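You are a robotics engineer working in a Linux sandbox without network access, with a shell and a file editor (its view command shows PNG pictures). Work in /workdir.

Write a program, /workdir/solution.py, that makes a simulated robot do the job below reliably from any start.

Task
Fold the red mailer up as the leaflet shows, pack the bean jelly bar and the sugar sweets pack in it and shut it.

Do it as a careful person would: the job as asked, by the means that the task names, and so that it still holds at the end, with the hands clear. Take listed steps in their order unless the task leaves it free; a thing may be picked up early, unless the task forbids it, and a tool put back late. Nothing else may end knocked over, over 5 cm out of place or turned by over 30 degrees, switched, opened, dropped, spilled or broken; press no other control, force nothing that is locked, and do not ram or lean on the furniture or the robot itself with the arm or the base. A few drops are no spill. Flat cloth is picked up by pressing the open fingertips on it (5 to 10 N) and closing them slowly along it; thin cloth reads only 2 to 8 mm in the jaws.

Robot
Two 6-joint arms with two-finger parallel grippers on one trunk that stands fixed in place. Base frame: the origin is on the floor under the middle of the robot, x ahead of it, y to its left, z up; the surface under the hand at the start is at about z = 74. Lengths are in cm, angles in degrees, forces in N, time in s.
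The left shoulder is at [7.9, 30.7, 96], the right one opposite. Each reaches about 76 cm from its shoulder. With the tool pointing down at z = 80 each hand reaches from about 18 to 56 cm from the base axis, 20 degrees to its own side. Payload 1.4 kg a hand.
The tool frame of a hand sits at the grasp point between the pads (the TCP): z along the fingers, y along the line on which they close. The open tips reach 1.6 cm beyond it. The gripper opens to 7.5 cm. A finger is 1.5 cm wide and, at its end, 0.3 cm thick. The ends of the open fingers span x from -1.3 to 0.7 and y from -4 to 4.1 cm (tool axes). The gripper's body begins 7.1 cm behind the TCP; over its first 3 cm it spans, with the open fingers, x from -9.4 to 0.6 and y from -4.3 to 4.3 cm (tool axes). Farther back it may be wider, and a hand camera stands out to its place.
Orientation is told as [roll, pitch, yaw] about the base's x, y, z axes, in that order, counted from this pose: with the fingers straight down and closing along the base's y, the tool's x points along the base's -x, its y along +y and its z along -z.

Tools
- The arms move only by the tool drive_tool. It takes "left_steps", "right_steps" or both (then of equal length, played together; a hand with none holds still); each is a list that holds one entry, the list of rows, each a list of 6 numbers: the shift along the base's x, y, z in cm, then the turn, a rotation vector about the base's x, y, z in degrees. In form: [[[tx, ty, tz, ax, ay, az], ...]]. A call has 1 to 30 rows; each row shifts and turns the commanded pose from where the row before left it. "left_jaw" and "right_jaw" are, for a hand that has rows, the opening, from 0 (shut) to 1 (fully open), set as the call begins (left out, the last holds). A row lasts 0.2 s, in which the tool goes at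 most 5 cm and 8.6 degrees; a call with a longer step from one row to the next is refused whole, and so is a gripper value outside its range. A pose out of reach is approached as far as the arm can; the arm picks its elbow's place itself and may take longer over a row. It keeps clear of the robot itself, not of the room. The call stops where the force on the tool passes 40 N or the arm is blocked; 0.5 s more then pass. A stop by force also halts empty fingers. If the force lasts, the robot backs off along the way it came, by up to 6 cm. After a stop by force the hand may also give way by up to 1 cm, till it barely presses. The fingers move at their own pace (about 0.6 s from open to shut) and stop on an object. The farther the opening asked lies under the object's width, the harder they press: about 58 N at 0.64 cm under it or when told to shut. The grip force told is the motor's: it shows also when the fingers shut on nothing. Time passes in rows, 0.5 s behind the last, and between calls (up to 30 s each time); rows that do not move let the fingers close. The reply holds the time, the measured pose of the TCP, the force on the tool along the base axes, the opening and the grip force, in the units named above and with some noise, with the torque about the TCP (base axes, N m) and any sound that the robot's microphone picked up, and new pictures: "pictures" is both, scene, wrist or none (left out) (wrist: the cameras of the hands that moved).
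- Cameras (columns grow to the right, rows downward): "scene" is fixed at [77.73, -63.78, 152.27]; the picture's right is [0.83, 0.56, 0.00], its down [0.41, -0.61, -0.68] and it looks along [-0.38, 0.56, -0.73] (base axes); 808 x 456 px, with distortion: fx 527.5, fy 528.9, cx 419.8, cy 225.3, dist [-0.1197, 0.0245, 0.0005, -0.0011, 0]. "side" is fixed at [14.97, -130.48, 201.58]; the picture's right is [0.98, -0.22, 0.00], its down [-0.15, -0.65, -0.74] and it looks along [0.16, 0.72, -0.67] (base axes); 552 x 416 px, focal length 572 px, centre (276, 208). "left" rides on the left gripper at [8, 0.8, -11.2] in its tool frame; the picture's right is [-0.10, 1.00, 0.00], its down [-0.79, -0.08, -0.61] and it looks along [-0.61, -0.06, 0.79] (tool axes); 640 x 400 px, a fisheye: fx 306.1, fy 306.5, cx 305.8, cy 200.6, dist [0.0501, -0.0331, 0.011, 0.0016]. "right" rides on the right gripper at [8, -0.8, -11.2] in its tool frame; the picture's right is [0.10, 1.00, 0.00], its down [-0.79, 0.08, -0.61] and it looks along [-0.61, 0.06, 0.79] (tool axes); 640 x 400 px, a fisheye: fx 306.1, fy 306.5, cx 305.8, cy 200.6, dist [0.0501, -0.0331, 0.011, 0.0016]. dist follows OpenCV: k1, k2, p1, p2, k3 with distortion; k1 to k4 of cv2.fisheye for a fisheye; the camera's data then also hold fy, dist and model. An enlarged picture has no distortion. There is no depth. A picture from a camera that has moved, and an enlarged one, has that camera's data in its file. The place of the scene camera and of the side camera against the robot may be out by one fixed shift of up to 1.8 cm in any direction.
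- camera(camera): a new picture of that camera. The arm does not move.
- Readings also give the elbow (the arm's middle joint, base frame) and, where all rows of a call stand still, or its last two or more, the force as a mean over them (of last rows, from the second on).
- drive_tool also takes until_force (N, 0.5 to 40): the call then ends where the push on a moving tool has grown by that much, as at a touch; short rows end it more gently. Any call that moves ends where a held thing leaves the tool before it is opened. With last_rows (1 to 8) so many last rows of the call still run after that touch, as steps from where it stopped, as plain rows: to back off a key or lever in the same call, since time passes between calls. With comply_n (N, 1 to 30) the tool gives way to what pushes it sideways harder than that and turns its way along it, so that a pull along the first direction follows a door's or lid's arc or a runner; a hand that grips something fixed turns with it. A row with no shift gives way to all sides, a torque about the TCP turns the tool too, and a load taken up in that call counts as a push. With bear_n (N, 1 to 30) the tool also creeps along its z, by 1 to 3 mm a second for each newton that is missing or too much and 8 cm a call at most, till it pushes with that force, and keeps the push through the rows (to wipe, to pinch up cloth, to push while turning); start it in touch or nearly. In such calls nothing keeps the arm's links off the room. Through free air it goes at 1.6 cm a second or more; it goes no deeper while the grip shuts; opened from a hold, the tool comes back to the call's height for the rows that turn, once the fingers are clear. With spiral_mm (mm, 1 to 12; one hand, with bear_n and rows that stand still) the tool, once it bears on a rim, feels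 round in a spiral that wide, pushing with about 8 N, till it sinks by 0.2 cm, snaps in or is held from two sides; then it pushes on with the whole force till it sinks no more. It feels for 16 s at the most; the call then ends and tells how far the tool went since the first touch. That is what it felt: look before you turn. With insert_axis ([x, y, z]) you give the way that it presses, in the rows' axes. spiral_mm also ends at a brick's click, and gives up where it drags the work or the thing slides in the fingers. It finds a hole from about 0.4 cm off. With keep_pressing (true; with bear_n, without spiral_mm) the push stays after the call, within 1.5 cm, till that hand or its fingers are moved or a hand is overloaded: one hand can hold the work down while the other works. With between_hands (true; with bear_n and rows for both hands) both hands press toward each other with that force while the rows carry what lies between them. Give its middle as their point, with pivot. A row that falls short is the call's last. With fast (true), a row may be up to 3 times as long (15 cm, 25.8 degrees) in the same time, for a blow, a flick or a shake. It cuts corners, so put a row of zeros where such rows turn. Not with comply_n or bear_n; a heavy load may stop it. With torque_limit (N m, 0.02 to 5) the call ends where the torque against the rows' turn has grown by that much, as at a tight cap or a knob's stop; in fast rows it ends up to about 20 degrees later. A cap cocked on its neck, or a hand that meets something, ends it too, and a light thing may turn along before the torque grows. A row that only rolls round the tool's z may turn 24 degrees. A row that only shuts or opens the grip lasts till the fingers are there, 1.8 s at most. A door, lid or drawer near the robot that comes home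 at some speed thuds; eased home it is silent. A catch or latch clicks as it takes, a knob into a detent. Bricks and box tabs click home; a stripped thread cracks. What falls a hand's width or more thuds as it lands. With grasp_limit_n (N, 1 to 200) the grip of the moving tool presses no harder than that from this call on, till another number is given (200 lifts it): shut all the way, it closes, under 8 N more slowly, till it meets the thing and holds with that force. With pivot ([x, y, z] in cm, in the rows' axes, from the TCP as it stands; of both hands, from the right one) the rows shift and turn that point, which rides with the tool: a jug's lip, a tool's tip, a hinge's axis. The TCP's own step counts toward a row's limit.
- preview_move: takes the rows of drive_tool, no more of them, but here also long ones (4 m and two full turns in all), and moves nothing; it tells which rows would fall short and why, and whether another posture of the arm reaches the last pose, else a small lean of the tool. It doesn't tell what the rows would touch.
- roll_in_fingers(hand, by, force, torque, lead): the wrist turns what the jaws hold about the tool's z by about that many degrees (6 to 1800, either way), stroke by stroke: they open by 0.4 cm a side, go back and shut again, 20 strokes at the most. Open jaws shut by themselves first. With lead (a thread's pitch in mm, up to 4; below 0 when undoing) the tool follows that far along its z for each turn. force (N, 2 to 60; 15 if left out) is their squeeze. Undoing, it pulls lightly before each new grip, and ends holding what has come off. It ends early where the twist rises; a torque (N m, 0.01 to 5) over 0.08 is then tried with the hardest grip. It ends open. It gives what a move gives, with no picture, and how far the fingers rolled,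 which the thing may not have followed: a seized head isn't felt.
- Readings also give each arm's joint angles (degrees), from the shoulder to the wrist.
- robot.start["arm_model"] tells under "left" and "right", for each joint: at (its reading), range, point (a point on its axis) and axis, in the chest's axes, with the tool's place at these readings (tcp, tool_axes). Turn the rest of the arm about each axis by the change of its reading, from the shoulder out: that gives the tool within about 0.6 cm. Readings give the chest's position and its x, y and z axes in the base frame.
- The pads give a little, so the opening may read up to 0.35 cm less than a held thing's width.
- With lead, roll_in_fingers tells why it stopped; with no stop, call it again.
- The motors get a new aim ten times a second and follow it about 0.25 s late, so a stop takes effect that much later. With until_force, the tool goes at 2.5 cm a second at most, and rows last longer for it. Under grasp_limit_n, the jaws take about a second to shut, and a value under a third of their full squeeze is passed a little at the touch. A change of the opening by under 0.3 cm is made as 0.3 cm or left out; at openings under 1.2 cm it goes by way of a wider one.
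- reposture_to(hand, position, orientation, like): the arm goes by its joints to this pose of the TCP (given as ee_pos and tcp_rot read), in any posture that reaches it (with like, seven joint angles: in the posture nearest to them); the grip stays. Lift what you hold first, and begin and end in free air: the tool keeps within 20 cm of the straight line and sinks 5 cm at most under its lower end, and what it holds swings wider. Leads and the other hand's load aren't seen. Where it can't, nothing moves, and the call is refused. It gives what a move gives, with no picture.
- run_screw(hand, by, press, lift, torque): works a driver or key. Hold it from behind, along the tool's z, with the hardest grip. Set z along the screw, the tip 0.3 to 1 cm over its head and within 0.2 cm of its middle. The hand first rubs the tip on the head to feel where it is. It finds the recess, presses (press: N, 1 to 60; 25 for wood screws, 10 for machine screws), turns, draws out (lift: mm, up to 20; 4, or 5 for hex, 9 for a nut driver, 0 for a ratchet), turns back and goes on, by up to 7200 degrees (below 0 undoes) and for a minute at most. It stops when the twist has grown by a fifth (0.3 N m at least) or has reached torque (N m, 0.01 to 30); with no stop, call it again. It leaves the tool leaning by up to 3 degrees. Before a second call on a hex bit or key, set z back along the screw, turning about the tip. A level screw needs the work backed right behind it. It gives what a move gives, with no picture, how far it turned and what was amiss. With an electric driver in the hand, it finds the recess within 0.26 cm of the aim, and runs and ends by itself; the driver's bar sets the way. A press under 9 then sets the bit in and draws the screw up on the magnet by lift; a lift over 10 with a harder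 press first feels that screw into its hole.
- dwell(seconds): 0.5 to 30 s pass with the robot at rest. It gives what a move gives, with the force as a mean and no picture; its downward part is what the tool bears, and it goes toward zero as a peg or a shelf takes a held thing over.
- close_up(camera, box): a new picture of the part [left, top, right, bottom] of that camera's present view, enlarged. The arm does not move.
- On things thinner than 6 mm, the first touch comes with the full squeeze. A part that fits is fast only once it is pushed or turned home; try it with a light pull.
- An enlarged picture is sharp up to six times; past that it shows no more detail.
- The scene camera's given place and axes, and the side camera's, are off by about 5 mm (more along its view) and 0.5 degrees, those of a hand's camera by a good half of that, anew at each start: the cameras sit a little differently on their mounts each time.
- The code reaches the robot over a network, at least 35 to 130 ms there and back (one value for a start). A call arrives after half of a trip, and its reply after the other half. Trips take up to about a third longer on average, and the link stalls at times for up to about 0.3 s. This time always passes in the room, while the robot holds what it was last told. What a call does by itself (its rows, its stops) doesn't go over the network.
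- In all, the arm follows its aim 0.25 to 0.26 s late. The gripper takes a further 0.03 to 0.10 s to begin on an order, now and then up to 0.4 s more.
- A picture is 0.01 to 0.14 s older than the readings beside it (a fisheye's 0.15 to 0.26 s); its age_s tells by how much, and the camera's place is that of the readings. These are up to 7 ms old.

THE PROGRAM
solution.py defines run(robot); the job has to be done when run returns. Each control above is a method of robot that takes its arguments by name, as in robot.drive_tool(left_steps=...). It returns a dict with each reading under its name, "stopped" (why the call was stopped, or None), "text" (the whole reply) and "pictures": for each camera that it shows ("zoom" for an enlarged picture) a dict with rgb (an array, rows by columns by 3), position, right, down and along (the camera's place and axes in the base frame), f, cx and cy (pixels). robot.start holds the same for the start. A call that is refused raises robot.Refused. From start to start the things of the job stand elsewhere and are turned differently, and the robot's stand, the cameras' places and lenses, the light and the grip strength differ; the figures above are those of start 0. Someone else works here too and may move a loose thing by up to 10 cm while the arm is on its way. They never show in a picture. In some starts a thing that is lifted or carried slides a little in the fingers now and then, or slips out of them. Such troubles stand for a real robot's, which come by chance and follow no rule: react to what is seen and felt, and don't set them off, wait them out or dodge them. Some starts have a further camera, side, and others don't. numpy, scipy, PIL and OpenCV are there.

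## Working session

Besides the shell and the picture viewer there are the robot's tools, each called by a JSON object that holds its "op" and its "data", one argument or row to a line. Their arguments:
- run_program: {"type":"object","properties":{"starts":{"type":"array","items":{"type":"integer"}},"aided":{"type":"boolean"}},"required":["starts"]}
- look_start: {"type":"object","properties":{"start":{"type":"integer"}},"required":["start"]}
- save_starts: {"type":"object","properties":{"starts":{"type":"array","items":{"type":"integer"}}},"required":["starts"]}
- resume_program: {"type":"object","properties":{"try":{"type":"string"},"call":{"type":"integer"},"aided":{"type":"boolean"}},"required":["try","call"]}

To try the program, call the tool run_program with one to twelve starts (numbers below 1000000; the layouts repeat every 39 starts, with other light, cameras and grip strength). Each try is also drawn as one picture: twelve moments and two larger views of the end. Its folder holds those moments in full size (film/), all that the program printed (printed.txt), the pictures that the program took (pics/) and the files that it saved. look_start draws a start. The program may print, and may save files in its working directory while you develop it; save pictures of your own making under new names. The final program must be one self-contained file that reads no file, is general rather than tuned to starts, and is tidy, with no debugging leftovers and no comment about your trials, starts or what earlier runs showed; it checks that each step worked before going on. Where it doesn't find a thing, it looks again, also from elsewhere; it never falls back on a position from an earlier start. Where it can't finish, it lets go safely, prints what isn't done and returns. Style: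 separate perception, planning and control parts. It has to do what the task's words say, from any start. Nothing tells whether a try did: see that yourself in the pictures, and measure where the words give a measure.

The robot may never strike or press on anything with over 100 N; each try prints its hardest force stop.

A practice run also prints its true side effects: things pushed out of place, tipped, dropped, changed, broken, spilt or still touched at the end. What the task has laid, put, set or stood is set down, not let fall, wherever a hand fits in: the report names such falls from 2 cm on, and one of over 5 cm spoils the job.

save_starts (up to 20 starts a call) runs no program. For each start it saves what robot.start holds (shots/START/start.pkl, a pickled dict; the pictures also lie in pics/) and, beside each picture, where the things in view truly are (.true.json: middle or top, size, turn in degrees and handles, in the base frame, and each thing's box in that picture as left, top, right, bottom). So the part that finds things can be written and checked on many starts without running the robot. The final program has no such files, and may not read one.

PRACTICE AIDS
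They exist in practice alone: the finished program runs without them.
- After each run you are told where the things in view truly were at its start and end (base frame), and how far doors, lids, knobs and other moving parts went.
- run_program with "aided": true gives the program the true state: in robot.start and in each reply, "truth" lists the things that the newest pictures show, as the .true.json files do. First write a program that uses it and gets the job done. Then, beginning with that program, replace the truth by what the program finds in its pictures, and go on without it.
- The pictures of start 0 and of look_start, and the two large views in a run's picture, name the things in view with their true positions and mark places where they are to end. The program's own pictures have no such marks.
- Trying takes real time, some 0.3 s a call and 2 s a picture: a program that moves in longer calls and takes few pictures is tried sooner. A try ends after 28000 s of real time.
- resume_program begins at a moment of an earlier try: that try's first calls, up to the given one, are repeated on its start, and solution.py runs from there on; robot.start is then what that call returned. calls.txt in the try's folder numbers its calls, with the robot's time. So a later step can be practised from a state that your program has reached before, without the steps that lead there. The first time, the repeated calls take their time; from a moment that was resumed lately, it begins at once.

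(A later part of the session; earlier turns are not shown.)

```bash
cd /workdir/dev; cat f_plan.py
```

```text
# ----------------------------------------------------------------------------
# Planning: goals and routes. They are written for the right hand in the
# mailer's frame and mirrored for the left one. Moments are in N cm.
# ----------------------------------------------------------------------------
WANTED_ROOM = 2.5
OPENING = 7.5
GRASP = vec(0.0, 0.0, 0.0)
BALL, BALL_RADIUS = vec(0.0, 0.0, 1.15), 0.45
NOTHING = (0.0, 0.0, 0.0)
FRONTWARD = (0.0, -1.0, 0.0)
SPRING_BACK = 21.0
CREASE_SET = (0.0, 20.0, 34.0, 100.0, 170.0), (0.0, 5.0, 14.0, 54.0, 90.0)
YIELD = {"front": 44.0, "back": 44.0, "lid": 40.0, "tuck": 38.0, "side": 22.0, "wing": 13.0, "ear": 12.0}
OTHER = {"left": "right", "right": "left"}
TAG = {"left": "L", "right": "R"}

TURNING_SPOT, PIVOT, TURNING_ROOM = vec(36.5, 0.0, TABLE + CARD), vec(0.0, 5.7, CARD), 63.5
BLANK_POSE = on_table(37.5, -5.0, 55.0)
LOWERING_POSE = on_table(33.0, -9.0, 35.0)
BENDING_POSE = on_table(36.0, 0.0, -55.0)
TRAY_POSE = on_table(39.0, 0.0, 0.0)
SHUTTING_POSE = on_table(39.0, -2.0, 30.0)


class Goal:
    """A true pose of the tool, and the force and moment that a point of the tool is to give there."""

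    def __init__(self, pose, force=NOTHING, point=TIP, moment=NOTHING):
        self.pose, self.point = pose, point
        self.force, self.moment = np.asarray(force, float), np.asarray(moment, float)

    def shifted(self, shift):
        return Goal(frame(None, shift) @ self.pose, point=self.point)

    def raised(self, height):
        return self.shifted(height * EZ)

    def drawn_back(self, distance):
        return self.shifted(-distance * self.pose[:3, 2])

    def giving(self, force=NOTHING, moment=NOTHING, point=None):
        return Goal(self.pose, force, self.point if point is None else point, moment)

    def from_behind(self, distance):
        return [self.drawn_back(distance), self]


class Stage:
    """The frame of the mailer or of one of its panels, with x towards one hand's own side."""

    def __init__(self, pose, side):
        self.sign = -MIRROR[side]
        self.axes, self.origin = pose[:3, :3] * [self.sign, 1.0, 1.0], pose[:3, 3]

    def goal(self, place, along, camera, point=TIP, force=NOTHING):
        """The goal that brings a point of the tool to a place, with its fingers and its camera in given directions."""
        R = tool_axes(self.axes @ along, self.axes @ camera)
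        point = point * [1.0, self.sign, 1.0]
        return Goal(frame(R, self.origin + self.axes @ place - R @ point), self.axes @ force, point)


def hovering(side, place, yaw, lean=0.0, towards=0.0):
    """The left hand at a place, turned, and with its fingers leaning towards a heading; mirrored for the right."""
    m = MIRROR[side]
    R = rotvec(lean * vec(sind(m * towards), -cosd(m * towards), 0.0)) @ rotvec(m * yaw * EZ) @ TOOL_DOWN
    return Goal(frame(R, vec(*place) * (1.0, m, 1.0)))


def parked(side):
    return hovering(side, (30.0, 32.0, 97.0), -50.0, 22.0, -60.0)


def tuning_views(side):
    return [hovering(side, *view) for view in (
        ((28, 14, 90), -30), ((35, 8, 87), -100, 20, -90), ((42, 10, 88), -75, 35, -10),
        ((38, 2, 86), 20, 30, -60), ((30, 5, 85), 30, 10, 60), ((30, 20, 86), -40, 25, -120))]


def lookouts(side):
    return [hovering(side, *view) for view in (
        ((46, 36, 100), 10, 25, 10), ((48, 22, 102), -10, 30, 0), ((33, 44, 98), 20), ((38, 16, 104), -20))]


class Room:
    """What one arm has to keep clear of: the table, the mailer, other things, the trunk and the other arm."""

    def __init__(self, estimate, side, gap, other, obstacles):
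        self.side, self.gap, self.other, self.obstacles = side, gap, other, obstacles
        self.estimate, self.frames = estimate, estimate.frames()

    def at(self, tool):
        balls = robot_balls(self.side, tool, self.gap)
        return min(card_gap(balls, self.frames, PANELS), trunk_gap(balls), ball_gap(balls, self.other) / 2,
                   np.min(balls[:, 2] - balls[:, 3]) - TABLE, self.estimate.joints_for(self.side, tool)[1] / 2 + 1.0,
                   *(box_gap(balls, low, high) for low, high in self.obstacles))

    def shortfall(self, poses, worst):
        """By how much a way along joint paths comes nearer to things than is wanted, or than its ends are."""
        q = [backward(self.side, pose)[0] for pose in poses]
        path = [forward(self.side, a + (b - a) * s)[0] for a, b in zip(q, q[1:])
                for s in np.linspace(0, 1, 3 + int(np.abs(b - a).max() / 5))]
        ends = [(self.at(pose), pose[:3, 3]) for pose in (poses[0], poses[-1])]
        short = 0.0
        for tool in path:
            wanted = min(WANTED_ROOM, *(room + 0.25 * np.linalg.norm(tool[:3, 3] - p) for room, p in ends))
            short = max(short, wanted - self.at(tool))
            if short >= worst:
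                break
        return short

    def way(self, start, goal):
        random = np.random.default_rng(0)
        best, least = [], self.shortfall([start, goal.pose], np.inf)
        for attempt in range(150):
            if least < 0.2 + 0.005 * attempt:
                break
            shares = [random.uniform(0.2, 0.8)] if attempt % 3 == 0 else random.uniform((0, 0.6), (0.4, 1))
            vias = []
            for share in shares:
                via = blend(blend(start, goal.pose, share), parked(self.side).pose, random.uniform(0, 1) ** 2)
                shift = random.normal((0.0, MIRROR[self.side], 1.5), 1.0) * (1.5 + attempt / 40)
                vias.append(frame(None, shift) @ via)
            short = self.shortfall([start, *vias, goal.pose], least)
            if short < least:
                best, least = vias, short
        return [Goal(via) for via in best] + [goal]


def slack_of(estimate, side, goals):
    """The degrees that the joints have to spare at some goals; less where the hand comes near the trunk."""
    return min(min(estimate.joints_for(side, goal.pose)[1], 4.0 * trunk_gap(robot_balls(side, goal.pose, OPENING)))
               for goal in goals)


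def pose_error(pose, target):
    """How far, and by how many degrees, a pose on the table is off a target."""
    return np.linalg.norm(pose[:2, 3] - target[:2, 3]), abs(wrap(heading(pose[:3, 0]) - heading(target[:3, 0])))


# -- the things to pack
def nearer_hand(pose):
    return "left" if pose[1, 3] > 0.0 else "right"


def in_the_way(item, pose, blank):
    """Whether an item lies where the blank is going to be drawn, turned and folded."""
    points = item.outline(pose)
    if np.min(np.hypot(points[:, 0] - 38.5, points[:, 1])) < 32.0:
        return True
    centres = drag_centres(blank)
    return any(np.min(beyond_panel(name, apply(inverse(blank), points - centre + centres[0]))) < 2.0
               for centre in centres for name in NAMES)


def spot_aside(item, side, blank):
    """A place for an item, lengthwise before a shoulder and clear of the blank."""
    spots = [flat_pose(x, y * MIRROR[side], TABLE, 180.0 * (side == "right"))
             for y in (39.0, 43.0, 47.0) for x in (44.0, 50.0, 39.0, 55.0)]
    return next((spot for spot in spots if not in_the_way(item, spot, blank)), spots[-1])


def item_grip(pose, side, lean):
    return Stage(pose, side).goal((0.0, 0.0, 0.45), (-lean, 0.0, -1.0), EX)


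def best_grip(estimate, side, pose, most):
    """The item's pose, or its pose turned end for end, and the lean at which it is reached best; None if too far."""
    grips = [(turned, lean) for turned in (pose, nudged(pose, 0.0, 0.0, 180.0)) for lean in np.arange(0.0, most, 0.15)]
    slacks = [slack_of(estimate, side, item_grip(turned, side, lean).from_behind(5.0)) for turned, lean in grips]
    best = max(range(len(grips)), key=lambda k: min(slacks[k], 12.0) - grips[k][1])
    return grips[best] if slacks[best] > 5.0 else None


def rake_route(estimate, side, item, pose):
    """The open fingertips set down behind an item that is too far to grip, and draw it nearer."""
    centre, across = pose[:3, 3], pose[:3, 1]
    inward = across * np.sign(across @ (ARM_ROOT[side] - centre))
    routes = []
    for lean in (0.3, 0.5, 0.7, 0.9, 1.1):
        R = tool_axes(-lean * inward - EZ, inward)
        behind = centre - inward * (item.size[1] / 2 + 1.3 + 1.6 * lean) + 0.7 * EZ
        goal = Goal(frame(R, behind - R @ TIP))
        routes.append([goal.shifted(4.0 * EZ + 2.0 * inward), goal.raised(2.0), goal,
                       goal.shifted(10.0 * inward).giving(1.5 * inward), goal.shifted(9.0 * inward),
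                       goal.shifted(9.0 * inward + 5.0 * EZ)])
    return max(routes, key=lambda route: min(slack_of(estimate, side, route), 8.0))


def bed_in_tray(pose, item):
    """Where an item is laid. The bar goes under the upright lid, so its hand leans forward."""
    y, tilt = (3.5, 22.0) if item is BAR else (-1.6, 4.0)
    return pose @ frame(None, (0.0, y, CARD)) @ turn_about(vec(0.0, -item.size[1] / 2, 0.0), EX * tilt)


def packing_route(pose, side, item, lean):
    """Low beside the tray, up, over its side wall, and down to just above the item's bed."""
    goal, stage = item_grip(bed_in_tray(pose, item), side, lean), Stage(pose, side)
    forward_by = 2.5 if item is BAR else 0.5
    return [goal.shifted(stage.axes @ (x, -forward_by, z)) for x, z in ((22.0, 1.5), (21.0, 7.6), (0.0, 7.6))] + [
        goal.raised(0.6)]


# -- the flat blank
def drag_centres(pose):
    """The way of the blank's pivot to the turning spot; it first comes nearer, away from what stands behind it."""
    start = apply(pose, PIVOT)
    nearer = start - EX * np.clip(apply(pose, OUTLINE)[:, 0].max() - TURNING_ROOM, 0.0, 20.0)
    return [*np.linspace(start, nearer, 3, endpoint=False), *np.linspace(nearer, TURNING_SPOT, 6)]


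def drag_stroke(pose):
    """Places of the blank's pivot and turns about it for the next stroke towards its working pose."""
    start, end = apply(pose, PIVOT), apply(BLANK_POSE, PIVOT)
    turn = wrap(heading(BLANK_POSE[:3, 0]) - heading(pose[:3, 0]))
    turn += np.clip(2.0 * turn, -7.0, 7.0)
    shares = np.linspace(0.0, 1.0, 9)
    if abs(turn) > 25.0 and np.linalg.norm(start - TURNING_SPOT) > 3.0:
        return drag_centres(pose), 0.0 * shares
    if abs(turn) > 62.0:
        return list(np.linspace(start, TURNING_SPOT, 9)), np.sign(turn) * 60.0 * (shares - 0.5)
    return [start + (end - start) * max(2.0 * s - 1.0, 0.0) for s in shares], turn * (shares - 0.5)


def drag_route(estimate, side, centres, turns):
    """Shut fingertips press on the blank beside its pivot and take it along."""
    spots = [centre + 11.3 * MIRROR[side] * (rotvec(EZ * turn) @ EY) for centre, turn in zip(centres, turns)]
    pulls = [2.4 * unit(b - a) for a, b in zip(spots, spots[1:])]
    routes = []
    for lean in (0.3, 0.5, 0.7):
        goals = [Stage(flat_pose(*spot, -90.0), side).goal(NOTHING, (-lean, lean - 0.2, -1.0), (0.8, -0.6, 0.0))
                 for spot in spots]
        routes.append([goals[0], goals[0].giving(-5.0 * EZ)]
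                      + [goal.giving(pull - 5.0 * EZ) for goal, pull in zip(goals, pulls[:1] + pulls)])
    return max(routes, key=lambda route: min(slack_of(estimate, side, route), 10.0))


# -- creases
def set_after(angle):
    """The angle that a crease springs back to from a bend."""
    return float(np.interp(angle, *CREASE_SET))


def strain(angle, rest):
    """The share of its yield moment that a crease gives at an angle."""
    bend = max(float(np.interp(rest, *CREASE_SET[::-1])), rest + 20.0)
    return float(np.clip((angle - rest) / (bend - rest), 0.0, 1.0))


def named(side, name):
    """The true name of a panel that the right hand's plans name so."""
    return name[:-1] + {"L": "R", "R": "L"}[name[-1]] if side == "left" and name[-1] in "LR" else name


def own_frames(side, angles, **changes):
    """The panels in the mailer's frame as the right hand's plans see them."""
    return panel_frames(np.eye(4), {**{named(side, name): angle for name, angle in angles.items()}, **changes})


class Flap:
    """A flap that is taken up by its free edge with the outer pad of the open hand."""

    def __init__(self, stage, hinge, outward, length, strength, camera, gap):
        self.stage, self.hinge, self.outward, self.camera = stage, vec(*hinge), outward, camera
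        self.length, self.load, self.gap = length, strength / length, gap

    def goal(self, angle, lean, depth=0.0, inward=0.0, upward=0.0, short=0.0):
        """The pad on the edge with its tip a depth below it, or the tip on the face once the flap is steep."""
        along = -sind(lean) * self.outward - cosd(lean) * EZ
        radial = cosd(angle) * self.outward + sind(angle) * EZ
        place = self.hinge + self.length * radial + depth * (along if angle + lean < 90 else -radial)
        pad = TIP + EY * self.gap / 2 * np.sign(np.cross(along, self.camera) @ self.outward)
        return self.stage.goal(place + short * self.outward, along, self.camera, pad,
                               upward * EZ - inward * self.outward)

    def bent(self, angle, rest):
        return self.load * np.clip((angle - rest) / SPRING_BACK, 0.0, 1.0) + 0.3

    def pushed(self, angle, lean, depth, across, along):
        """A goal with forces across the flap and along it towards its crease."""
        return self.goal(angle, lean, depth, along * cosd(angle) + across * sind(angle),
                         across * cosd(angle) - along * sind(angle))

    def catch(self, squeeze, lean):
        """Press on the table and slide against the flat edge."""
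        return [self.goal(0, lean, 0, 0, -6, 1.2), self.goal(0, lean, 0, 2, -6), self.goal(0, lean, 0, squeeze + 1, -5)]

    def lift(self, squeeze, lean, top):
        """Take the edge up by friction, pushing along the card all the way."""
        return [self.pushed(a, lean, 0, self.bent(a, 0.0), squeeze * np.interp(a, (30.0, 60.0), (1.0, 0.5)))
                for a in np.linspace(0.0, top, 8)]

    def scoop(self, rest, top):
        """Set the tip under a raised edge and push the flap up to an angle."""
        depth = float(np.clip(self.length * sind(rest) - 0.2, 0.0, 1.8))

        def lean(a):
            return np.interp(a, (25.0, 70.0), (15.0, 45.0))
        route = [self.goal(rest, lean(rest), depth, short=3.0), self.goal(rest, lean(rest), depth)]
        for a in np.linspace(rest, top, 2 + int((top - rest) / 9))[1:]:
            slope = max(lean(a), 90.0 - a) if a + lean(a) < 90 else 90.0 - a
            push = self.bent(a, rest) * self.length / (self.length - depth)
            route.append(self.goal(a, lean(a), np.interp(a, (35.0, 55.0), (depth, 1.8)),
                                   push * cosd(slope) + 1.0 * (a < 45), push * sind(slope)))
        return route

    def leaned_on(self, angle, load=1.0):
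        """The tip on a flap that is past upright, pushing so that the card does not slide on the table."""
        return self.pushed(angle, 42.0, 1.8, 2.5 * load, 2.5 * load * min(1.0, np.tan(np.radians(165.0 - angle))))


class Push:
    """The shut fingertips take a flap round its crease, pressing on a spot of its outer face."""

    def __init__(self, hinge, spot, strength, keys, touched=None):
        """Keys are rows of (angle, lean in x, lean in y, bearing of the hand's camera)."""
        self.hinge, self.spot, self.keys, self.touched = hinge, vec(*spot, 0.0), np.array(keys), touched or hinge
        panel = PANELS[hinge]
        self.force = strength / np.linalg.norm(np.cross(self.spot - panel.point, panel.axis))

    def goal(self, pose, side, angles, angle, load=0.0):
        flap = own_frames(side, angles, **{self.hinge: angle})[self.touched]
        x, y, bearing = (np.interp(angle, self.keys[:, 0], self.keys[:, k]) for k in (1, 2, 3))
        along = vec(x, y, -1.0)
        overhang = np.tan(np.arcsin(np.clip(-unit(along) @ flap[:3, 2], 0.0, 0.7)))
        place = apply(flap, self.spot - (BALL_RADIUS + 2.3 * overhang) * EZ)
        return Stage(pose, side).goal(place, along, (sind(bearing), -cosd(bearing), 0.0), BALL,
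                                      load * self.force * flap[:3, 2])


# -- holds that keep the mailer in place
def hold_on_back_wall(pose, side):
    return Stage(pose, side).goal((4.0, 12.0, CARD), (-0.8, -0.68, -1.0), (1.0, -0.14, 0.0))


def hold_on_floor(pose, side):
    return Stage(pose, side).goal((4.15, -0.8, CARD), (-0.15, 0.42, -1.0), (-0.36, -0.93, 0.0))


def hold_at_ears(pose, side, out):
    """The fingertips on the floor with the ends of both ears between them."""
    return Stage(pose, side).goal((EAR_X + out, 0.5, CARD), (0.0, 0.62, -1.0), FRONTWARD, TIP + 0.5 * EX)


def hold_behind(pose, side):
    """The fingertips on the table as a stop behind the back wall."""
    return Stage(pose, side).goal((3.0, HALF_DEPTH + 0.8, 0.0), (-0.8, -0.35, -1.0), EX)


# -- front wall, back wall and ears
EAR_PUSH = {
    "front": Push("front_earR", (14.9, -9.8), YIELD["ear"],
                  [(-15, -0.1, 0.35, -62), (70, -0.7, 0.31, -48), (156, -1.04, -0.05, -55)]),
    "back": Push("back_earR", (14.9, 9.8), YIELD["ear"],
                 [(-15, -0.9, -0.07, -33), (70, -1.0, 0.1, -62), (156, -1.0, 0.65, -80)])}
WALL_PUSH = {
    "front": Push("front", (9.0, -11.6), 16.0, [(40, -0.5, 0.35, 90), (100, -0.5, 0.2, 90)]),
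    "back": Push("back", (12.8, 17.0), 14.0, [(40, -0.9, -0.07, -33), (100, -0.9, 0.1, -45)], "wingR")}


def floor_flap(pose, side):
    return Flap(Stage(pose, side), (2.6, HALF_DEPTH, 0.0), -EY, HALF_DEPTH + LID_Y, YIELD["back"], -EX, OPENING)


def front_grip(pose, side, floor, front, load=0.0):
    """The grip on the front wall. Under load it bears the back crease on the table while the front one bends."""
    wall = panel_frames(pose, {"floor": floor, "front": front})["front"]
    goal = Stage(wall, side).goal((3.2, -10.9, CARD / 2), EY, EX, GRASP)
    foot = apply(inverse(goal.pose) @ pose, PANELS["back"].point)
    return goal.giving(-load * YIELD["front"] / (2 * HALF_DEPTH * cosd(min(floor, 60.0))) * EZ, point=foot)


def lowering_route(pose, side, floor, front):
    """The raised floor is brought down by its front wall, which stays upright, so that the lid comes up."""
    lifted = frame(None, 0.4 * EZ) @ pose
    route = [front_grip(blend(lifted, frame(None, 0.4 * EZ) @ LOWERING_POSE, s), side, floor + (52.0 - floor) * s, front)
             for s in (0.0, 0.25, 0.5, 0.75, 1.0)]
    return route + [front_grip(LOWERING_POSE, side, 52.0 * (1.0 - s), max(10.0 + 80.0 * s, front), 1.0)
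                    for s in (0.1, 0.25, 0.5, 0.75, 1.0)]


def sliding_route(start, end, side, front, load):
    return [front_grip(blend(start, end, s), side, 0.0, front, load) for s in (0.25, 0.5, 0.75, 1.0)]


# -- side walls
def side_flap(pose, side):
    return Flap(Stage(pose, side), (HALF_WIDTH, -1.0, 0.0), EX, INNER_END - HALF_WIDTH, YIELD["side"], FRONTWARD, 3.6)


def curling_route(pose, side):
    """From the lifted edge the pad bends the inner wall up a little more, then lets it down."""
    pad = TIP - EY * side_flap(pose, side).gap / 2
    return [Stage(pose, side).goal((x, -1.0, z), (-sind(lean), 0.0, -cosd(lean)), FRONTWARD, pad, force)
            for x, z, lean, force in ((22.0, 5.2, 18.0, (-5.5, 0.0, -2.5)), (20.8, 5.8, 24.0, (-4.5, 0.0, -3.0)),
                                      (23.0, 4.5, 30.0, NOTHING), (25.3, 2.5, 35.0, NOTHING))]


def under_side(pose, side, x, z, force=NOTHING):
    """The outer fingertip at a place under the side flap, the hand leaning far out."""
    return Stage(pose, side).goal((x, -1.0, z), (-1.15, 0.15, -1.0), FRONTWARD, TIP - EY * OPENING / 2, force)


def raise_side(pose, side, outer, load):
    flap = panel_frames(np.eye(4), {"outerR": outer, "rimR": 28.0})
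    x, _, z = apply(flap["innerR"], (INNER_X + 1.4, 0.0, 0.0))
    return under_side(pose, side, x, z, 2.8 * load * flap["outerR"][:3, 2])


def roll_over(pose, side, outer, rim, inner, reach, lean, force=NOTHING, gap=OPENING):
    """The inner fingertip turns the inner wall over while the other finger comes to back the outer wall."""
    frames = panel_frames(np.eye(4), {"outerR": outer, "rimR": rim, "innerR": inner})
    spot = apply(frames["innerR"], (INNER_X + reach, -1.0, 0.0))
    thickness = np.interp(outer + rim + inner, (150.0, 200.0), (0.3, 0.0))
    corner = 0.5 * np.interp(outer + rim + inner, (100.0, 150.0, 210.0, 260.0), (0.0, 1.0, 1.0, 0.0))
    point = TIP + vec(corner, gap / 2 + thickness, 0.0)
    return Stage(pose, side).goal(spot, (-sind(lean), 0.55, -cosd(lean)), FRONTWARD, point, force)


def rolling_route(pose, side, outer, rim, inner):
    """The side is pushed upright, then its inner wall is bent level over the tray."""
    route = [roll_over(pose, side, max(a, outer), rim + b, inner + b / 3, 4.3, lean, (-push, 0.0, 0.0))
             for a, b, lean, push in ((0, 0, 45, 0.5), (60, 4, 45, 1.0), (75, 6, 45, 1.2), (85, 8, 40, 1.2))]
    return route + [roll_over(pose, side, a, max(b, rim + 8.0), max(c, inner + 3.0), 2.6, lean, force)
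                    for a, b, c, lean, force in ((86, 0, 0, 30, (-1.3, 0.0, -1.5)), (90, 45, 11, 15, (-1.5, 0.0, -4.0)),
                                                 (90, 68, 13, 5, (-1.0, 0.0, -4.5)))]


def straddle(pose, side, z, gap=0.9, down=0.0):
    """The fingers on both sides of a side wall, the outer one along its face, with their tips at a height."""
    place = (HALF_WIDTH + CARD / 2 - gap / 2, -0.3, z)
    return Stage(pose, side).goal(place, (0.0, 0.55, -1.0), FRONTWARD, TIP + 0.5 * EX, -down * EZ)


# -- the lid
WING_PUSH = Push("wingR", (13.7, 19.6), YIELD["wing"],
                 [(-15, -2.0, -0.05, -47), (80, -1.5, 0.3, -27), (168, -0.3, 1.67, -41)])
TUCK_PUSH = Push("tuck", (1.0, TUCK_Y + 3.5), YIELD["tuck"], [(30, -0.25, 0.4, 35), (108, -0.37, 1.2, 70)])
PINCH = 4.7


def tuck_grip(pose, side, angles, load=0.0, **changes):
    """The grip on the tuck flap. Under load it bends the flap's crease and bears down through the lid."""
    tuck = panel_frames(pose, {**angles, **changes})["tuck"]
    goal = Stage(tuck, side).goal((3.0, TUCK_END - 2.0, CARD / 2), (-0.6, -1.0, 0.0), EX, GRASP)
    crease = apply(inverse(goal.pose) @ tuck, (0.0, TUCK_Y, CARD / 2))
    return goal.giving(pose[:3, :3] @ vec(0.0, 1.2, -4.0) * load, 30.0 * load * pose[:3, 0], crease)


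def tuck_force(flap, tuck, reach, tuck_moment, lid_moment):
    """The force on a spot of the tuck flap that loads its crease and the lid's as told."""
    across, lid = tuck_moment / reach, TUCK_Y - LID_Y
    along = (lid_moment - across * (reach + lid * cosd(tuck))) / (lid * sind(tuck))
    return across * flap[:3, 2] + along * flap[:3, 1]


def on_tuck_face(pose, side, angles, lid, tuck, lid_load):
    """The shut fingertips on the tuck flap draw the lid down."""
    flap = panel_frames(pose, {**angles, "lid": lid, "tuck": tuck})["tuck"]
    force = tuck_force(flap, tuck, 3.5, YIELD["tuck"] * strain(tuck, angles["tuck"]), lid_load * YIELD["lid"])
    return TUCK_PUSH.goal(pose, side, {**angles, "lid": lid}, tuck).giving(force)


def on_tuck_edge(pose, side, angles, lid, tuck, load):
    """The flank of the shut fingers on the tuck flap's edge bends it and leaves the lid as it is."""
    flap = own_frames(side, angles, lid=lid, tuck=tuck)["tuck"]
    return Stage(pose, side).goal(apply(flap, (-2.0, TUCK_END, 0.0)), (-0.25, -0.05, -1.0), EX, vec(0.0, -0.55, 0.1),
                                  tuck_force(flap, tuck, TUCK_END - TUCK_Y, 26.0 * load, 0.0))


def pinch_tuck(pose, side, angles, lid, tuck, load):
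    """The lower fingertip holds the tuck flap in, with the upper one over the lid."""
    flap, lean = own_frames(side, angles, lid=lid, tuck=tuck)["tuck"], max(lid, 56.0) - 31.0
    force = tuck_force(flap, tuck, 4.0, 26.0 * load, max(lid - angles["lid"], 0.0))
    return Stage(pose, side).goal(apply(flap, (-2.0, TUCK_Y + 4.0, 0.0)), (-0.08, sind(lean), -cosd(lean)), EX,
                                  TIP + EY * PINCH / 2, force)


def on_lid(pose, side, angles, lid, y, down):
    """The upper fingertip presses the lid home while the lower one swings out over the front wall."""
    lean = np.interp(lid, (70.0, 80.0, 90.0), (39.0, 16.0, 4.0))
    return Stage(pose, side).goal(apply(own_frames(side, angles, lid=lid)["lid"], (-2.0, y, 0.0)),
                                  (-0.08, sind(lean), -cosd(lean)), EX, TIP - EY * PINCH / 2,
                                  (0.0, 1.5 * (lid < 80), -down))
```

```bash
cd /workdir/dev; cat g_hands.py h_eyes.py
```

```text
# ----------------------------------------------------------------------------
# Control: moves to true poses, with a lead for the force to push with and for the joints' friction
# ----------------------------------------------------------------------------
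JOINT_FRICTION = vec(0.2, 0.65, 0.3, 0.35, 0.35, 0.3)


class Mishap(Exception):
    """A move went wrong; its step may be tried again."""


class GiveUp(Exception):
    """A step cannot be done."""


def row_between(a, b):
    return np.r_[b[:3, 3] - a[:3, 3], turn_of(b[:3, :3] @ a[:3, :3].T)]


class Hands:
    def __init__(self, robot, estimate):
        self.robot, self.estimate, self.reply = robot, estimate, robot.start
        self.sent, self.rest, self.lead, self.slip = {}, {}, {}, {}
        self.clicks = 0
        for side in SIDES:
            self.anchor(side)

    def anchor(self, side):
        self.sent[side] = read_pose(self.reply, side)
        self.rest[side] = backward(side, self.sent[side])[0]
        self.lead[side], self.slip[side] = np.zeros(6), np.zeros(6)

    def joints(self, side):
        return backward(side, read_pose(self.reply, side))[0]

    def pose(self, side):
        return self.estimate.tool(side, self.joints(side))

    def aim(self, side):
        return self.estimate.tool(side, self.rest[side])

    def gap(self, side):
        return self.reply[side + "_finger_gap"]

    def balls(self, side):
        return robot_balls(side, self.pose(side), self.gap(side))

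    def move(self, routes, step=1.0, jaws=None, by_joints=False, hold=0, **options):
        """Move each hand through its goals, all in step, by so many cm a row."""
        routes = {side: route if isinstance(route, list) else [route] for side, route in routes.items()}
        states = {side: [(self.rest[side], self.lead[side], self.slip[side])] for side in routes}
        for leg in zip(*routes.values()):
            ways = {side: self.way(side, states[side][-1], goal, by_joints) for side, goal in zip(routes, leg)}
            count = max(self.rows_needed(side, way, step) for side, way in ways.items())
            for side, way in ways.items():
                for k in range(count):
                    q, lead = way((k + 1) / count)
                    before, _, slip = states[side][-1]
                    states[side].append((q, lead, np.clip(slip + 2.0 * (q - before), -JOINT_FRICTION, JOINT_FRICTION)))
        self.send({side: rows[1:] + rows[-1:] * hold for side, rows in states.items()}, jaws or {}, options)

    def way(self, side, state, goal, by_joints):
        q0, lead0, _ = state
        q1 = self.estimate.joints_for(side, goal.pose)[0]
        lead1 = joint_lead(side, q1, goal.force, goal.point, goal.moment)
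        start = self.estimate.tool(side, q0)

        def at(s):
            q = q0 + (q1 - q0) * s if by_joints else self.estimate.joints_for(side, blend(start, goal.pose, s))[0]
            return q, lead0 + (lead1 - lead0) * s
        return at

    @staticmethod
    def rows_needed(side, way, step):
        poses = [forward(side, sum(way(s)))[0] for s in np.linspace(0, 1, 7)]
        rows = np.array([row_between(a, b) for a, b in zip(poses, poses[1:])])
        turn = min(6.5, 4.0 * step)
        need = max(np.linalg.norm(rows[:, :3], axis=1).max() / step, np.linalg.norm(rows[:, 3:], axis=1).max() / turn)
        return max(1, int(np.ceil(6 * need - 0.01)))

    def send(self, states, jaws, options):
        poses = {side: [forward(side, sum(state))[0] for state in rows] for side, rows in states.items()}
        total = len(next(iter(states.values())))
        for begin in range(0, total, 30):
            end = min(begin + 30, total)
            call = dict(options)
            for side in states:
                chain = [self.sent[side]] + poses[side][begin:end]
                call[side + "_steps"] = [[row_between(a, b).tolist() for a, b in zip(chain, chain[1:])]]
                if side in jaws:
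                    call[side + "_jaw"] = float(np.clip(jaws[side] / OPENING, 0.0, 1.0))
                self.sent[side] = chain[-1]
                self.rest[side], self.lead[side], self.slip[side] = states[side][end - 1]
            self.reply = self.robot.drive_tool(**call)
            self.clicks += "click" in self.reply["text"]
            trouble = self.reply["stopped"] or ("out of reach" in self.reply["text"] and "out of reach")
            if trouble:
                for side in states:
                    self.anchor(side)
                if self.reply["stopped"] and len(states) == 1:
                    self.bear_again(OTHER[next(iter(states))])
                raise Mishap(trouble)

    def bear_again(self, side):
        """A stop takes the lead off the resting hand too; give it back."""
        rest, lead, slip = self.rest[side], self.lead[side], self.slip[side]
        self.anchor(side)
        if np.any(lead):
            start = self.rest[side]
            self.send({side: [(start + (rest - start) * s, lead * s, slip * s) for s in np.linspace(0.2, 1.0, 5)]}, {}, {})

    def give(self, side, point):
        """How far a point of the tool moves for a newton of lead along each axis."""
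        q = self.joints(side)
        here = apply(forward(side, q)[0], point)
        return np.column_stack([apply(forward(side, q + joint_lead(side, q, axis, point))[0], point) - here
                                for axis in np.eye(3)])

    def miss(self, side, goal):
        return apply(goal.pose, goal.point) - apply(self.pose(side), goal.point)

    def behind(self, side, goal):
        """The newtons that a push lacks, told by how far its point trails the goal."""
        way = unit(goal.force)
        return float(way @ self.miss(side, goal) / (way @ self.give(side, goal.point) @ way))

    def push(self, side, route, spare):
        """Push through goals one at a time, mending the planned force by up to some newtons as the card answers."""
        extra = 0.0
        for goal in route:
            extra = float(np.clip(extra, -np.linalg.norm(goal.force), spare))
            self.move({side: goal.giving(goal.force + extra * unit(goal.force))})
            extra += 0.6 * self.behind(side, goal)

    def steer(self, side, route, spare):
        """Go through goals one at a time, mending the planned force in any direction to keep the point on them."""
        extra = np.zeros(3)
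        for goal in route:
            extra = unit(extra) * min(np.linalg.norm(extra), spare)
            self.move({side: goal.giving(goal.force + extra)}, 0.8, hold=1)
            extra = extra + 0.6 * np.linalg.solve(self.give(side, goal.point), self.miss(side, goal))

    def travel(self, side, goal, gap=None, obstacles=()):
        """Go through free air to a goal, round whatever is in the way."""
        gap = self.gap(side) if gap is None else gap
        room = Room(self.estimate, side, max(gap, self.gap(side)), self.balls(OTHER[side]), obstacles)
        self.move({side: room.way(self.aim(side), goal)}, 4.0, {side: gap}, by_joints=True, hold=1)

    def carry(self, side, goal):
        """Go in a straight line, turning the way that the joints allow."""
        start, end = self.rest[side], self.estimate.joints_for(side, goal.pose)[0]
        route = [Goal(frame(self.estimate.tool(side, start + (end - start) * s)[:3, :3],
                            blend(self.aim(side), goal.pose, s)[:3, 3])) for s in (0.25, 0.5, 0.75)]
        self.move({side: route + [goal]}, 2.5, hold=1)

    def wait(self, sides, rows=2, jaws=None, **options):
        states = {side: [(self.rest[side], self.lead[side], self.slip[side])] * rows for side in sides}
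        self.send(states, jaws or {}, options)

    def dwell(self, seconds):
        for begun in range(0, seconds, 30):
            self.reply = self.robot.dwell(seconds=min(30, seconds - begun))

    def grip(self, side, force, rows=3):
        self.wait([side], rows, {side: 0.0}, grasp_limit_n=force)

    def open(self, side, gap):
        self.wait([side], 3, {side: gap}, grasp_limit_n=200)

    def ease(self, side):
        """Take the lead off a hand and return where it stands."""
        here = Goal(self.pose(side))
        self.move({side: here})
        return here

    def settle(self, *sides, tries=2):
        """Take out what friction or a load has left of the way."""
        for _ in range(tries):
            off = [side for side in sides
                   if np.linalg.norm(apply(self.pose(side), TIP) - apply(self.aim(side), TIP)) > 0.15]
            if not off:
                return
            for side in off:
                self.slip[side] = self.slip[side] + np.clip(self.rest[side] - self.joints(side), -1.0, 1.0)
            self.wait(off)


# ----------------------------------------------------------------------------
# Looking: takes the pictures and keeps the estimate and the items' places up to date
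# ----------------------------------------------------------------------------
LIKE_ENOUGH = 0.66


class Eyes:
    def __init__(self, robot, hands, estimate):
        self.robot, self.hands, self.estimate = robot, hands, estimate
        self.fixed = {name: Picture(data) for name, data in robot.start["pictures"].items() if name not in SIDES}
        self.places, self.locked = {}, {"floor"}

    def view(self, camera):
        return View(camera, self.robot.camera(camera=camera)["pictures"][camera], self.hands.reply)

    def enlarged(self, camera):
        """The part of a fixed camera's view that the mailer is in."""
        picture = self.fixed[camera]
        points = placed(self.estimate.frames(), RING_PANEL, RING_POINT)[0]
        pixels = picture.project(np.vstack([points + 6.0 * way for way in (EX, EY, EZ, -EX, -EY)]))
        size = vec(picture.width, picture.height)
        span = size * min(1.0, np.max(np.ptp(pixels, axis=0) / size))
        low = np.clip((pixels.min(0) + pixels.max(0) - span) / 2, 0.0, size - span)
        reply = self.robot.close_up(camera=camera, box=[int(value) for value in (*low, *(low + span))])
        return View(camera, reply["pictures"]["zoom"], self.hands.reply)

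    def update(self, views, silhouettes, starts):
        """Fit the estimate from the best of some steps, or leave it as it is if the result does not match."""
        estimate = self.estimate
        before = estimate.pose, estimate.angles, estimate.tune, estimate.cov
        (step, _), start = max(((silhouettes.climb(start, estimate.doubts()), start) for start in starts),
                               key=lambda climb: climb[0][1])
        estimate.pose, estimate.angles = estimate.moved(start)
        if estimate.fit(views, step - start) > 0.35 and Silhouettes(estimate, views).misfit() < 0.25:
            return True
        estimate.pose, estimate.angles, estimate.tune, estimate.cov = before
        return False

    def look(self, *sides, **rival):
        """See how the mailer stands. Rival angles are tried as well as the expected ones."""
        views = [self.enlarged(camera) for camera in self.fixed] + [self.view(side) for side in sides]
        loose = [name not in self.locked for name in NAMES] & (self.estimate.doubts()[3:] < 2.0)
        self.estimate.loosen(np.r_[0.6, 0.6, 2.0, 1.5 * loose])
        change = np.r_[0.0, 0.0, 0.0, [rival.get(name, angle) - angle for name, angle in self.estimate.angles.items()]]
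        starts = [0.0 * change] + [change] * bool(rival)
        if not self.update(views, Silhouettes(self.estimate, views), starts):
            self.search((12.0, 12.0), 45.0)

    def search(self, reach, turn):
        """Seek the mailer with all cameras, so far from where it is thought to be."""
        views = [self.view(camera) for camera in (*self.fixed, *SIDES)]
        self.estimate.expect_at(self.estimate.pose, 2.0, 8.0)
        silhouettes = Silhouettes(self.estimate, views)
        if not self.update(views, silhouettes, [silhouettes.search(reach, turn)]):
            raise Mishap("the mailer is not seen")

    def tune(self, side):
        """Learn an arm's errors from its camera's view of the resting blank."""
        self.estimate.fit([self.view(side)], 0.0 * GRAIN, 9)

    def find(self, item, cameras, centre=(48.0, 0.0), reach=54.0, level=TABLE):
        """The item's pose as the first of some cameras that sees it tells, or None."""
        for camera in cameras:
            likeness, pose = find_item(item, self.estimate, self.view(camera), centre, reach, level)
            if likeness > LIKE_ENOUGH:
                self.places[item] = pose
                return pose
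        return None
```

```bash
cd /workdir/dev; sed -n 1,330p i_job.py
```

```text
# ----------------------------------------------------------------------------
# The job: each step is tried until the pictures show that it has worked
# ----------------------------------------------------------------------------
class Crew:
    """What the steps share: coming to the work, holding it, leaving it and trying again."""

    def __init__(self, robot):
        self.estimate = Estimate()
        self.hands = Hands(robot, self.estimate)
        self.eyes = Eyes(robot, self.hands, self.estimate)
        self.holder, self.holding, self.way_out = None, None, None

    @property
    def pose(self):
        return self.estimate.pose

    def angle(self, name, side="right"):
        return self.estimate.angles[named(side, name)]

    def expect(self, side, doubt, **angles):
        self.estimate.expect(doubt, **{named(side, name): angle for name, angle in angles.items()})

    def persist(self, what, act, done, tries=3):
        """Act, with the number of the try, until done."""
        for count in range(tries):
            if done():
                return
            try:
                act(count)
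            except Mishap:
                self.back_off()
                self.estimate.loosen(np.r_[1.5, 1.5, 5.0, [12.0 * (name not in self.eyes.locked) for name in NAMES]])
                self.eyes.look(*SIDES)
        if not done():
            raise GiveUp(what)

    def travel(self, side, goal, gap=None):
        boxes = [(item.outline(pose).min(0), item.outline(pose).max(0) + item.size[2] * EZ)
                 for item, pose in self.eyes.places.items()]
        self.hands.travel(side, goal, gap, boxes)

    def park(self, *sides):
        for side in sides:
            if np.linalg.norm(self.hands.miss(side, parked(side))) > 3.0:
                self.travel(side, parked(side))

    def come_to(self, side, gap, plan):
        """Go to the first goal of a plan, look, and follow the plan as it then stands."""
        for _ in range(3):
            self.travel(side, plan()[0], gap)
            self.eyes.look(side)
            if np.linalg.norm(self.hands.miss(side, plan()[0])) < 2.0:
                break
        self.hands.move({side: plan()}, 2.0, hold=1)
        self.hands.settle(side)

    def leave(self, side, gap=None, shift=None):
        """Let go, draw the hand back (or shift it in the mailer's frame) and park it."""
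        here = Goal(self.hands.aim(side))
        self.hands.move({side: here})
        if gap:
            self.hands.open(side, gap)
        clear = here.raised(0.0 if gap else 0.7)
        away = clear.drawn_back(6.0) if shift is None else clear.shifted(Stage(self.pose, side).axes @ shift)
        self.hands.move({side: [clear, away]}, 2.0)
        self.park(side)

    def release(self):
        if self.holder:
            side, self.holder, self.holding = self.holder, None, None
            self.leave(side, **self.way_out)

    def free_hands(self):
        self.park(*(side for side in SIDES if side != self.holder))
        self.release()

    def back_off(self):
        """Get both hands clear, from wherever they were stopped."""
        for side in sorted(SIDES, key=lambda side: side == self.holder):
            if np.linalg.norm(self.hands.miss(side, parked(side))) > 3.0:
                try:
                    self.hands.ease(side)
                    self.leave(side, min(OPENING, self.hands.gap(side) + 2.0) if self.hands.gap(side) > 0.1 else None)
                except Mishap:
                    self.hands.ease(side)
        self.holder = self.holding = None

    def begin_hold(self, side, how, **way_out):
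        """Whether a hand has yet to take up a hold; if so, both hands are freed for it."""
        if self.holding == (side, how):
            return False
        self.free_hands()
        self.holder, self.holding, self.way_out = side, (side, how), way_out
        return True

    def press(self, side, place, force=22.0, **way_out):
        if self.begin_hold(side, place, **way_out):
            self.come_to(side, 0.0, lambda: place(self.pose, side).raised(0.7).from_behind(5.0))
            goal = place(self.pose, side)
            self.hands.move({side: [goal, goal.giving(-force * EZ)]}, 0.8, hold=1)

    def grip_card(self, side, plan):
        self.come_to(side, 4.5, lambda: plan().from_behind(5.0))
        self.hands.grip(side, 58)
        if not 0.08 < self.hands.gap(side) < 0.6:
            raise Mishap("the card is not in the fingers")

    def fold(self, side, push, top, stand_off, stride, seconds=0):
        """Push a flap round to an angle and let it spring back."""
        def goal(angle, load=0.0):
            return push.goal(self.pose, side, self.estimate.angles, angle, load)

        self.come_to(side, 0.0, lambda: goal(self.angle(push.hinge, side) - 15.0).from_behind(stand_off))
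        rest = self.angle(push.hinge, side)
        route = [goal(a, 0.02 + 0.8 * strain(a, rest)) for a in np.linspace(rest, top, 2 + int((top - rest) / stride))]
        self.hands.push(side, route + route[-1:], 3.0)
        self.hands.dwell(seconds)
        end = max(set_after(top), rest + 8.0)
        self.hands.move({side: [goal(a, 0.6 * strain(a, end)) for a in np.linspace(top, end - 20.0, 7)[1:]]}, 1.5, hold=1)
        self.hands.move({side: Goal(self.hands.aim(side)).drawn_back(6.0)}, 2.0, hold=1)
        self.expect(side, 8.0, **{push.hinge: end})
        self.eyes.look(side, **{named(side, push.hinge): rest})


class Job(Crew):
    # -- getting ready
    def survey(self):
        try:
            self.eyes.search((16.0, 28.0), 180.0)
        except Mishap:
            self.park(*SIDES)
            self.eyes.search((20.0, 36.0), 180.0)
        self.tune_arms(slice(0, 6))

    def tune_arms(self, views):
        self.park(*SIDES)
        for side in SIDES:
            for goal in tuning_views(side)[views]:
                self.hands.move({side: goal}, 4.0, by_joints=True, hold=2)
                self.eyes.tune(side)
            self.park(side)

    def locate(self, item):
        """Find an item near where it was, else anywhere, else from other places."""
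        known = self.eyes.places.get(item)
        if known is not None and self.eyes.find(item, (nearer_hand(known), *self.eyes.fixed), known[:2, 3], 12.0) is not None:
            return
        if self.eyes.find(item, (*self.eyes.fixed, *SIDES)) is not None:
            return
        for views in zip(*(lookouts(side) for side in SIDES)):
            for side, goal in zip(SIDES, views):
                self.travel(side, goal, OPENING)
                found = self.eyes.find(item, (side, *self.eyes.fixed))
                self.park(side)
                if found is not None:
                    return
        raise GiveUp("find the " + item.name)

    def handy(self, item):
        pose = self.eyes.places[item]
        return best_grip(self.estimate, nearer_hand(pose), pose, 0.5) is not None

    def take(self, item, most):
        """Grip an item, leaning by no more than so much, and lift it a little; returns the hand and its lean."""
        side, places = nearer_hand(self.eyes.places[item]), self.eyes.places
        for _ in range(6):
            seen = places[item]
            grip = best_grip(self.estimate, side, seen, most)
            if grip is None:
                route = rake_route(self.estimate, side, item, seen)
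                self.travel(side, route[0], OPENING)
            else:
                self.travel(side, item_grip(grip[0], side, grip[1]).drawn_back(5.0), OPENING)
            self.locate(item)
            shift, turn = pose_error(places[item], seen)
            if shift > 1.5 or turn > 10.0:
                continue
            if grip is None:
                self.hands.move({side: rake_route(self.estimate, side, item, places[item])}, 1.5, hold=1)
                self.locate(item)
                continue
            goal = item_grip(places[item] @ inverse(seen) @ grip[0], side, grip[1])
            self.hands.move({side: goal.from_behind(3.5)}, 1.5, hold=1)
            if self.hands.miss(side, goal)[2] < -0.6:
                raise Mishap("a finger stands on the " + item.name)
            self.hands.settle(side)
            self.hands.grip(side, 5, rows=6)
            self.hands.move({side: goal.raised(1.5)})
            self.check_held(side, item)
            return side, grip[1]
        raise Mishap("the " + item.name + " is not reached")

    def check_held(self, side, item):
        if abs(self.hands.gap(side) - item.size[1]) > 0.5:
            raise Mishap("the " + item.name + " is not in the fingers")

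    def set_down(self, side, item, goal, gap):
        self.hands.settle(side)
        self.check_held(side, item)
        self.hands.move({side: goal.giving(-EZ)}, 0.5, hold=1)
        self.hands.open(side, gap)

    def set_aside(self, item):
        try:
            side, lean = self.take(item, 0.8)
            spot = spot_aside(item, side, self.pose)
            goal = item_grip(spot, side, lean)
            self.hands.carry(side, goal.raised(1.5))
            self.set_down(side, item, goal, OPENING)
            self.eyes.places[item] = spot
            self.hands.move({side: goal.drawn_back(6.0)}, 2.0, hold=1)
        except Mishap:
            self.back_off()
        self.locate(item)
        self.park(*SIDES)

    def clear_table(self):
        for item in (BAR, PACK):
            self.locate(item)
        for item in (BAR, PACK):
            self.persist("set the " + item.name + " aside", lambda _: self.set_aside(item),
                         lambda: self.handy(item) and not in_the_way(item, self.eyes.places[item], self.pose), 4)

    def drag(self, _):
        """One stroke with the fingertips of both hands on the flat blank."""
        def plan():
            stroke = drag_stroke(self.pose)
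            return stroke, {side: drag_route(self.estimate, side, *stroke) for side in SIDES}

        for _ in range(3):
            routes = plan()[1]
            self.hands.move({side: routes[side][0].raised(8.0) for side in SIDES}, 4.0, dict.fromkeys(SIDES, 0.0),
                            by_joints=True, hold=1)
            self.eyes.look(*SIDES)
            (centres, turns), routes = plan()
            if all(np.linalg.norm(self.hands.miss(side, routes[side][0].raised(8.0))) < 3.0 for side in SIDES):
                break
        self.hands.move({side: [routes[side][0].raised(z) for z in (6.0, 0.7)] for side in SIDES}, 2.0, hold=1)
        self.hands.settle(*SIDES)
        self.hands.move(routes, 1.2, hold=2)
        ends = {side: Goal(self.hands.pose(side)) for side in SIDES}
        self.hands.move({side: [end.giving(-5.0 * EZ), end, end.raised(8.0)] for side, end in ends.items()}, 2.0, hold=1)
        turned = turn_about(centres[0], EZ * 0.9 * (turns[-1] - turns[0]))
        self.estimate.expect_at(frame(None, centres[-1] - centres[0]) @ turned @ self.pose, 1.5, 6.0)
        self.eyes.look(*SIDES)

    def line_up(self):
        def there():
            shift, turn = pose_error(self.pose, BLANK_POSE)
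            return shift < 1.5 and turn < 5.0

        if not there():
            self.free_hands()
            self.persist("turn the blank", self.drag, there, 9)
            self.tune_arms(slice(1, 5))

    # -- front and back walls
    def raise_floor(self, count):
        """With the back wall held down, take the floor up by the front edge and bend it far over."""
        side, hands = "right", self.hands
        if self.angle("floor") < 3.5:
            self.line_up()
        self.press("left", hold_on_back_wall, shift=(5.0, 5.0, 2.6))
        self.eyes.locked.discard("floor")
        if self.angle("floor") < 3.5:
            squeeze = 6.5 + count
            self.come_to(side, OPENING,
                         lambda: [floor_flap(self.pose, side).catch(squeeze, 8.0)[0].raised(z) for z in (9.0, 0.7)])
            flap = floor_flap(self.pose, side)
            hands.move({side: flap.catch(squeeze, 8.0)}, 0.5, hold=1)
            hands.move({side: flap.lift(squeeze, 8.0, 36.0)}, 0.6, hold=1)
            hands.move({side: [flap.goal(26.0, 8.0, inward=4.0), flap.goal(16.0, 8.0, short=2.0)]}, hold=1)
            self.expect(side, 4.0, floor=6.0)
            self.eyes.look(side)
            if self.angle("floor") < 3.5:
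                return
        flap = floor_flap(self.pose, side)
        route = flap.scoop(self.angle("floor"), 120.0)
        self.travel(side, route[0], OPENING)
        self.expect(side, 25.0, floor=60.0)
        hands.move({side: route[1:] + [flap.leaned_on(120.0)]}, hold=2)
        self.expect(side, 25.0, floor=120.0)
        self.release()
        hands.move({side: [flap.leaned_on(a) for a in (128.0, 136.0, 144.0, 150.0)]}, 1.2, hold=4)
        hands.dwell(90)
        hands.move({side: [flap.leaned_on(a, strain(a, 92.0)) for a in np.arange(140.0, 75.0, -10.0)]}, 1.5, hold=1)
        self.expect(side, 10.0, floor=82.0)
        self.leave(side, shift=(0.0, -2.0, 5.0))
        self.eyes.look(*SIDES, floor=20.0)

    def raise_front(self, _):
        """Bring the floor down again by the front wall, which raises the back one, and bend the front wall far in."""
        side, hands = "right", self.hands
        self.grip_card(side, lambda: front_grip(self.pose, side, self.angle("floor"), self.angle("front")))
        route, start = [], self.pose
        if self.angle("floor") > 20.0:
            route, start = lowering_route(self.pose, side, self.angle("floor"), self.angle("front")), LOWERING_POSE
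        hands.move({side: route + sliding_route(start, BENDING_POSE, side, 90.0, 1.0)}, 1.3, hold=1)
        self.estimate.expect_at(BENDING_POSE, 1.5, 4.0)
        self.expect(side, 0.1, floor=0.0)
        self.expect(side, 8.0, front=85.0, back=61.0, lid=8.0)
        self.eyes.locked.add("floor")
        hands.move({side: [front_grip(BENDING_POSE, side, -1.0, a, 1.0) for a in (105.0, 120.0, 132.0, 143.0)]},
                   1.2, hold=3)
        hands.dwell(120)
        hands.move({side: [front_grip(BENDING_POSE, side, 0.0, a, strain(a, 85.0)) for a in (125.0, 110.0, 95.0)]}, 1.5)
        self.slide_home(side, BENDING_POSE, 88.0)

    def slide_home(self, side, start, front):
        route = sliding_route(start, TRAY_POSE, side, front, 0.15) + [front_grip(TRAY_POSE, side, 0.0, front)]
        self.hands.move({side: route}, 1.5, hold=2)
        self.estimate.expect_at(TRAY_POSE, 1.0, 3.0)
        self.leave(side, 3.0)
        self.eyes.look(*SIDES)

    def recentre(self):
        """Take the mailer back to its place by its front wall, if it has wandered."""
        shift, turn = pose_error(self.pose, TRAY_POSE)
        if shift > 3.5 or turn > 8.0:
            self.free_hands()
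            side = "left" if self.pose[1, 3] > 4.0 else "right"
            self.grip_card(side, lambda: front_grip(self.pose, side, 0.0, self.angle("front")))
            self.slide_home(side, self.pose, self.angle("front"))

    def fold_walls(self):
        self.persist("bend the back crease", self.raise_floor, lambda: self.angle("floor") > 62.0, 4)
        self.persist("bend the front crease", self.raise_front,
                     lambda: self.angle("floor") < 5.0 and self.angle("front") > 65.0 and self.angle("back") > 35.0)
```

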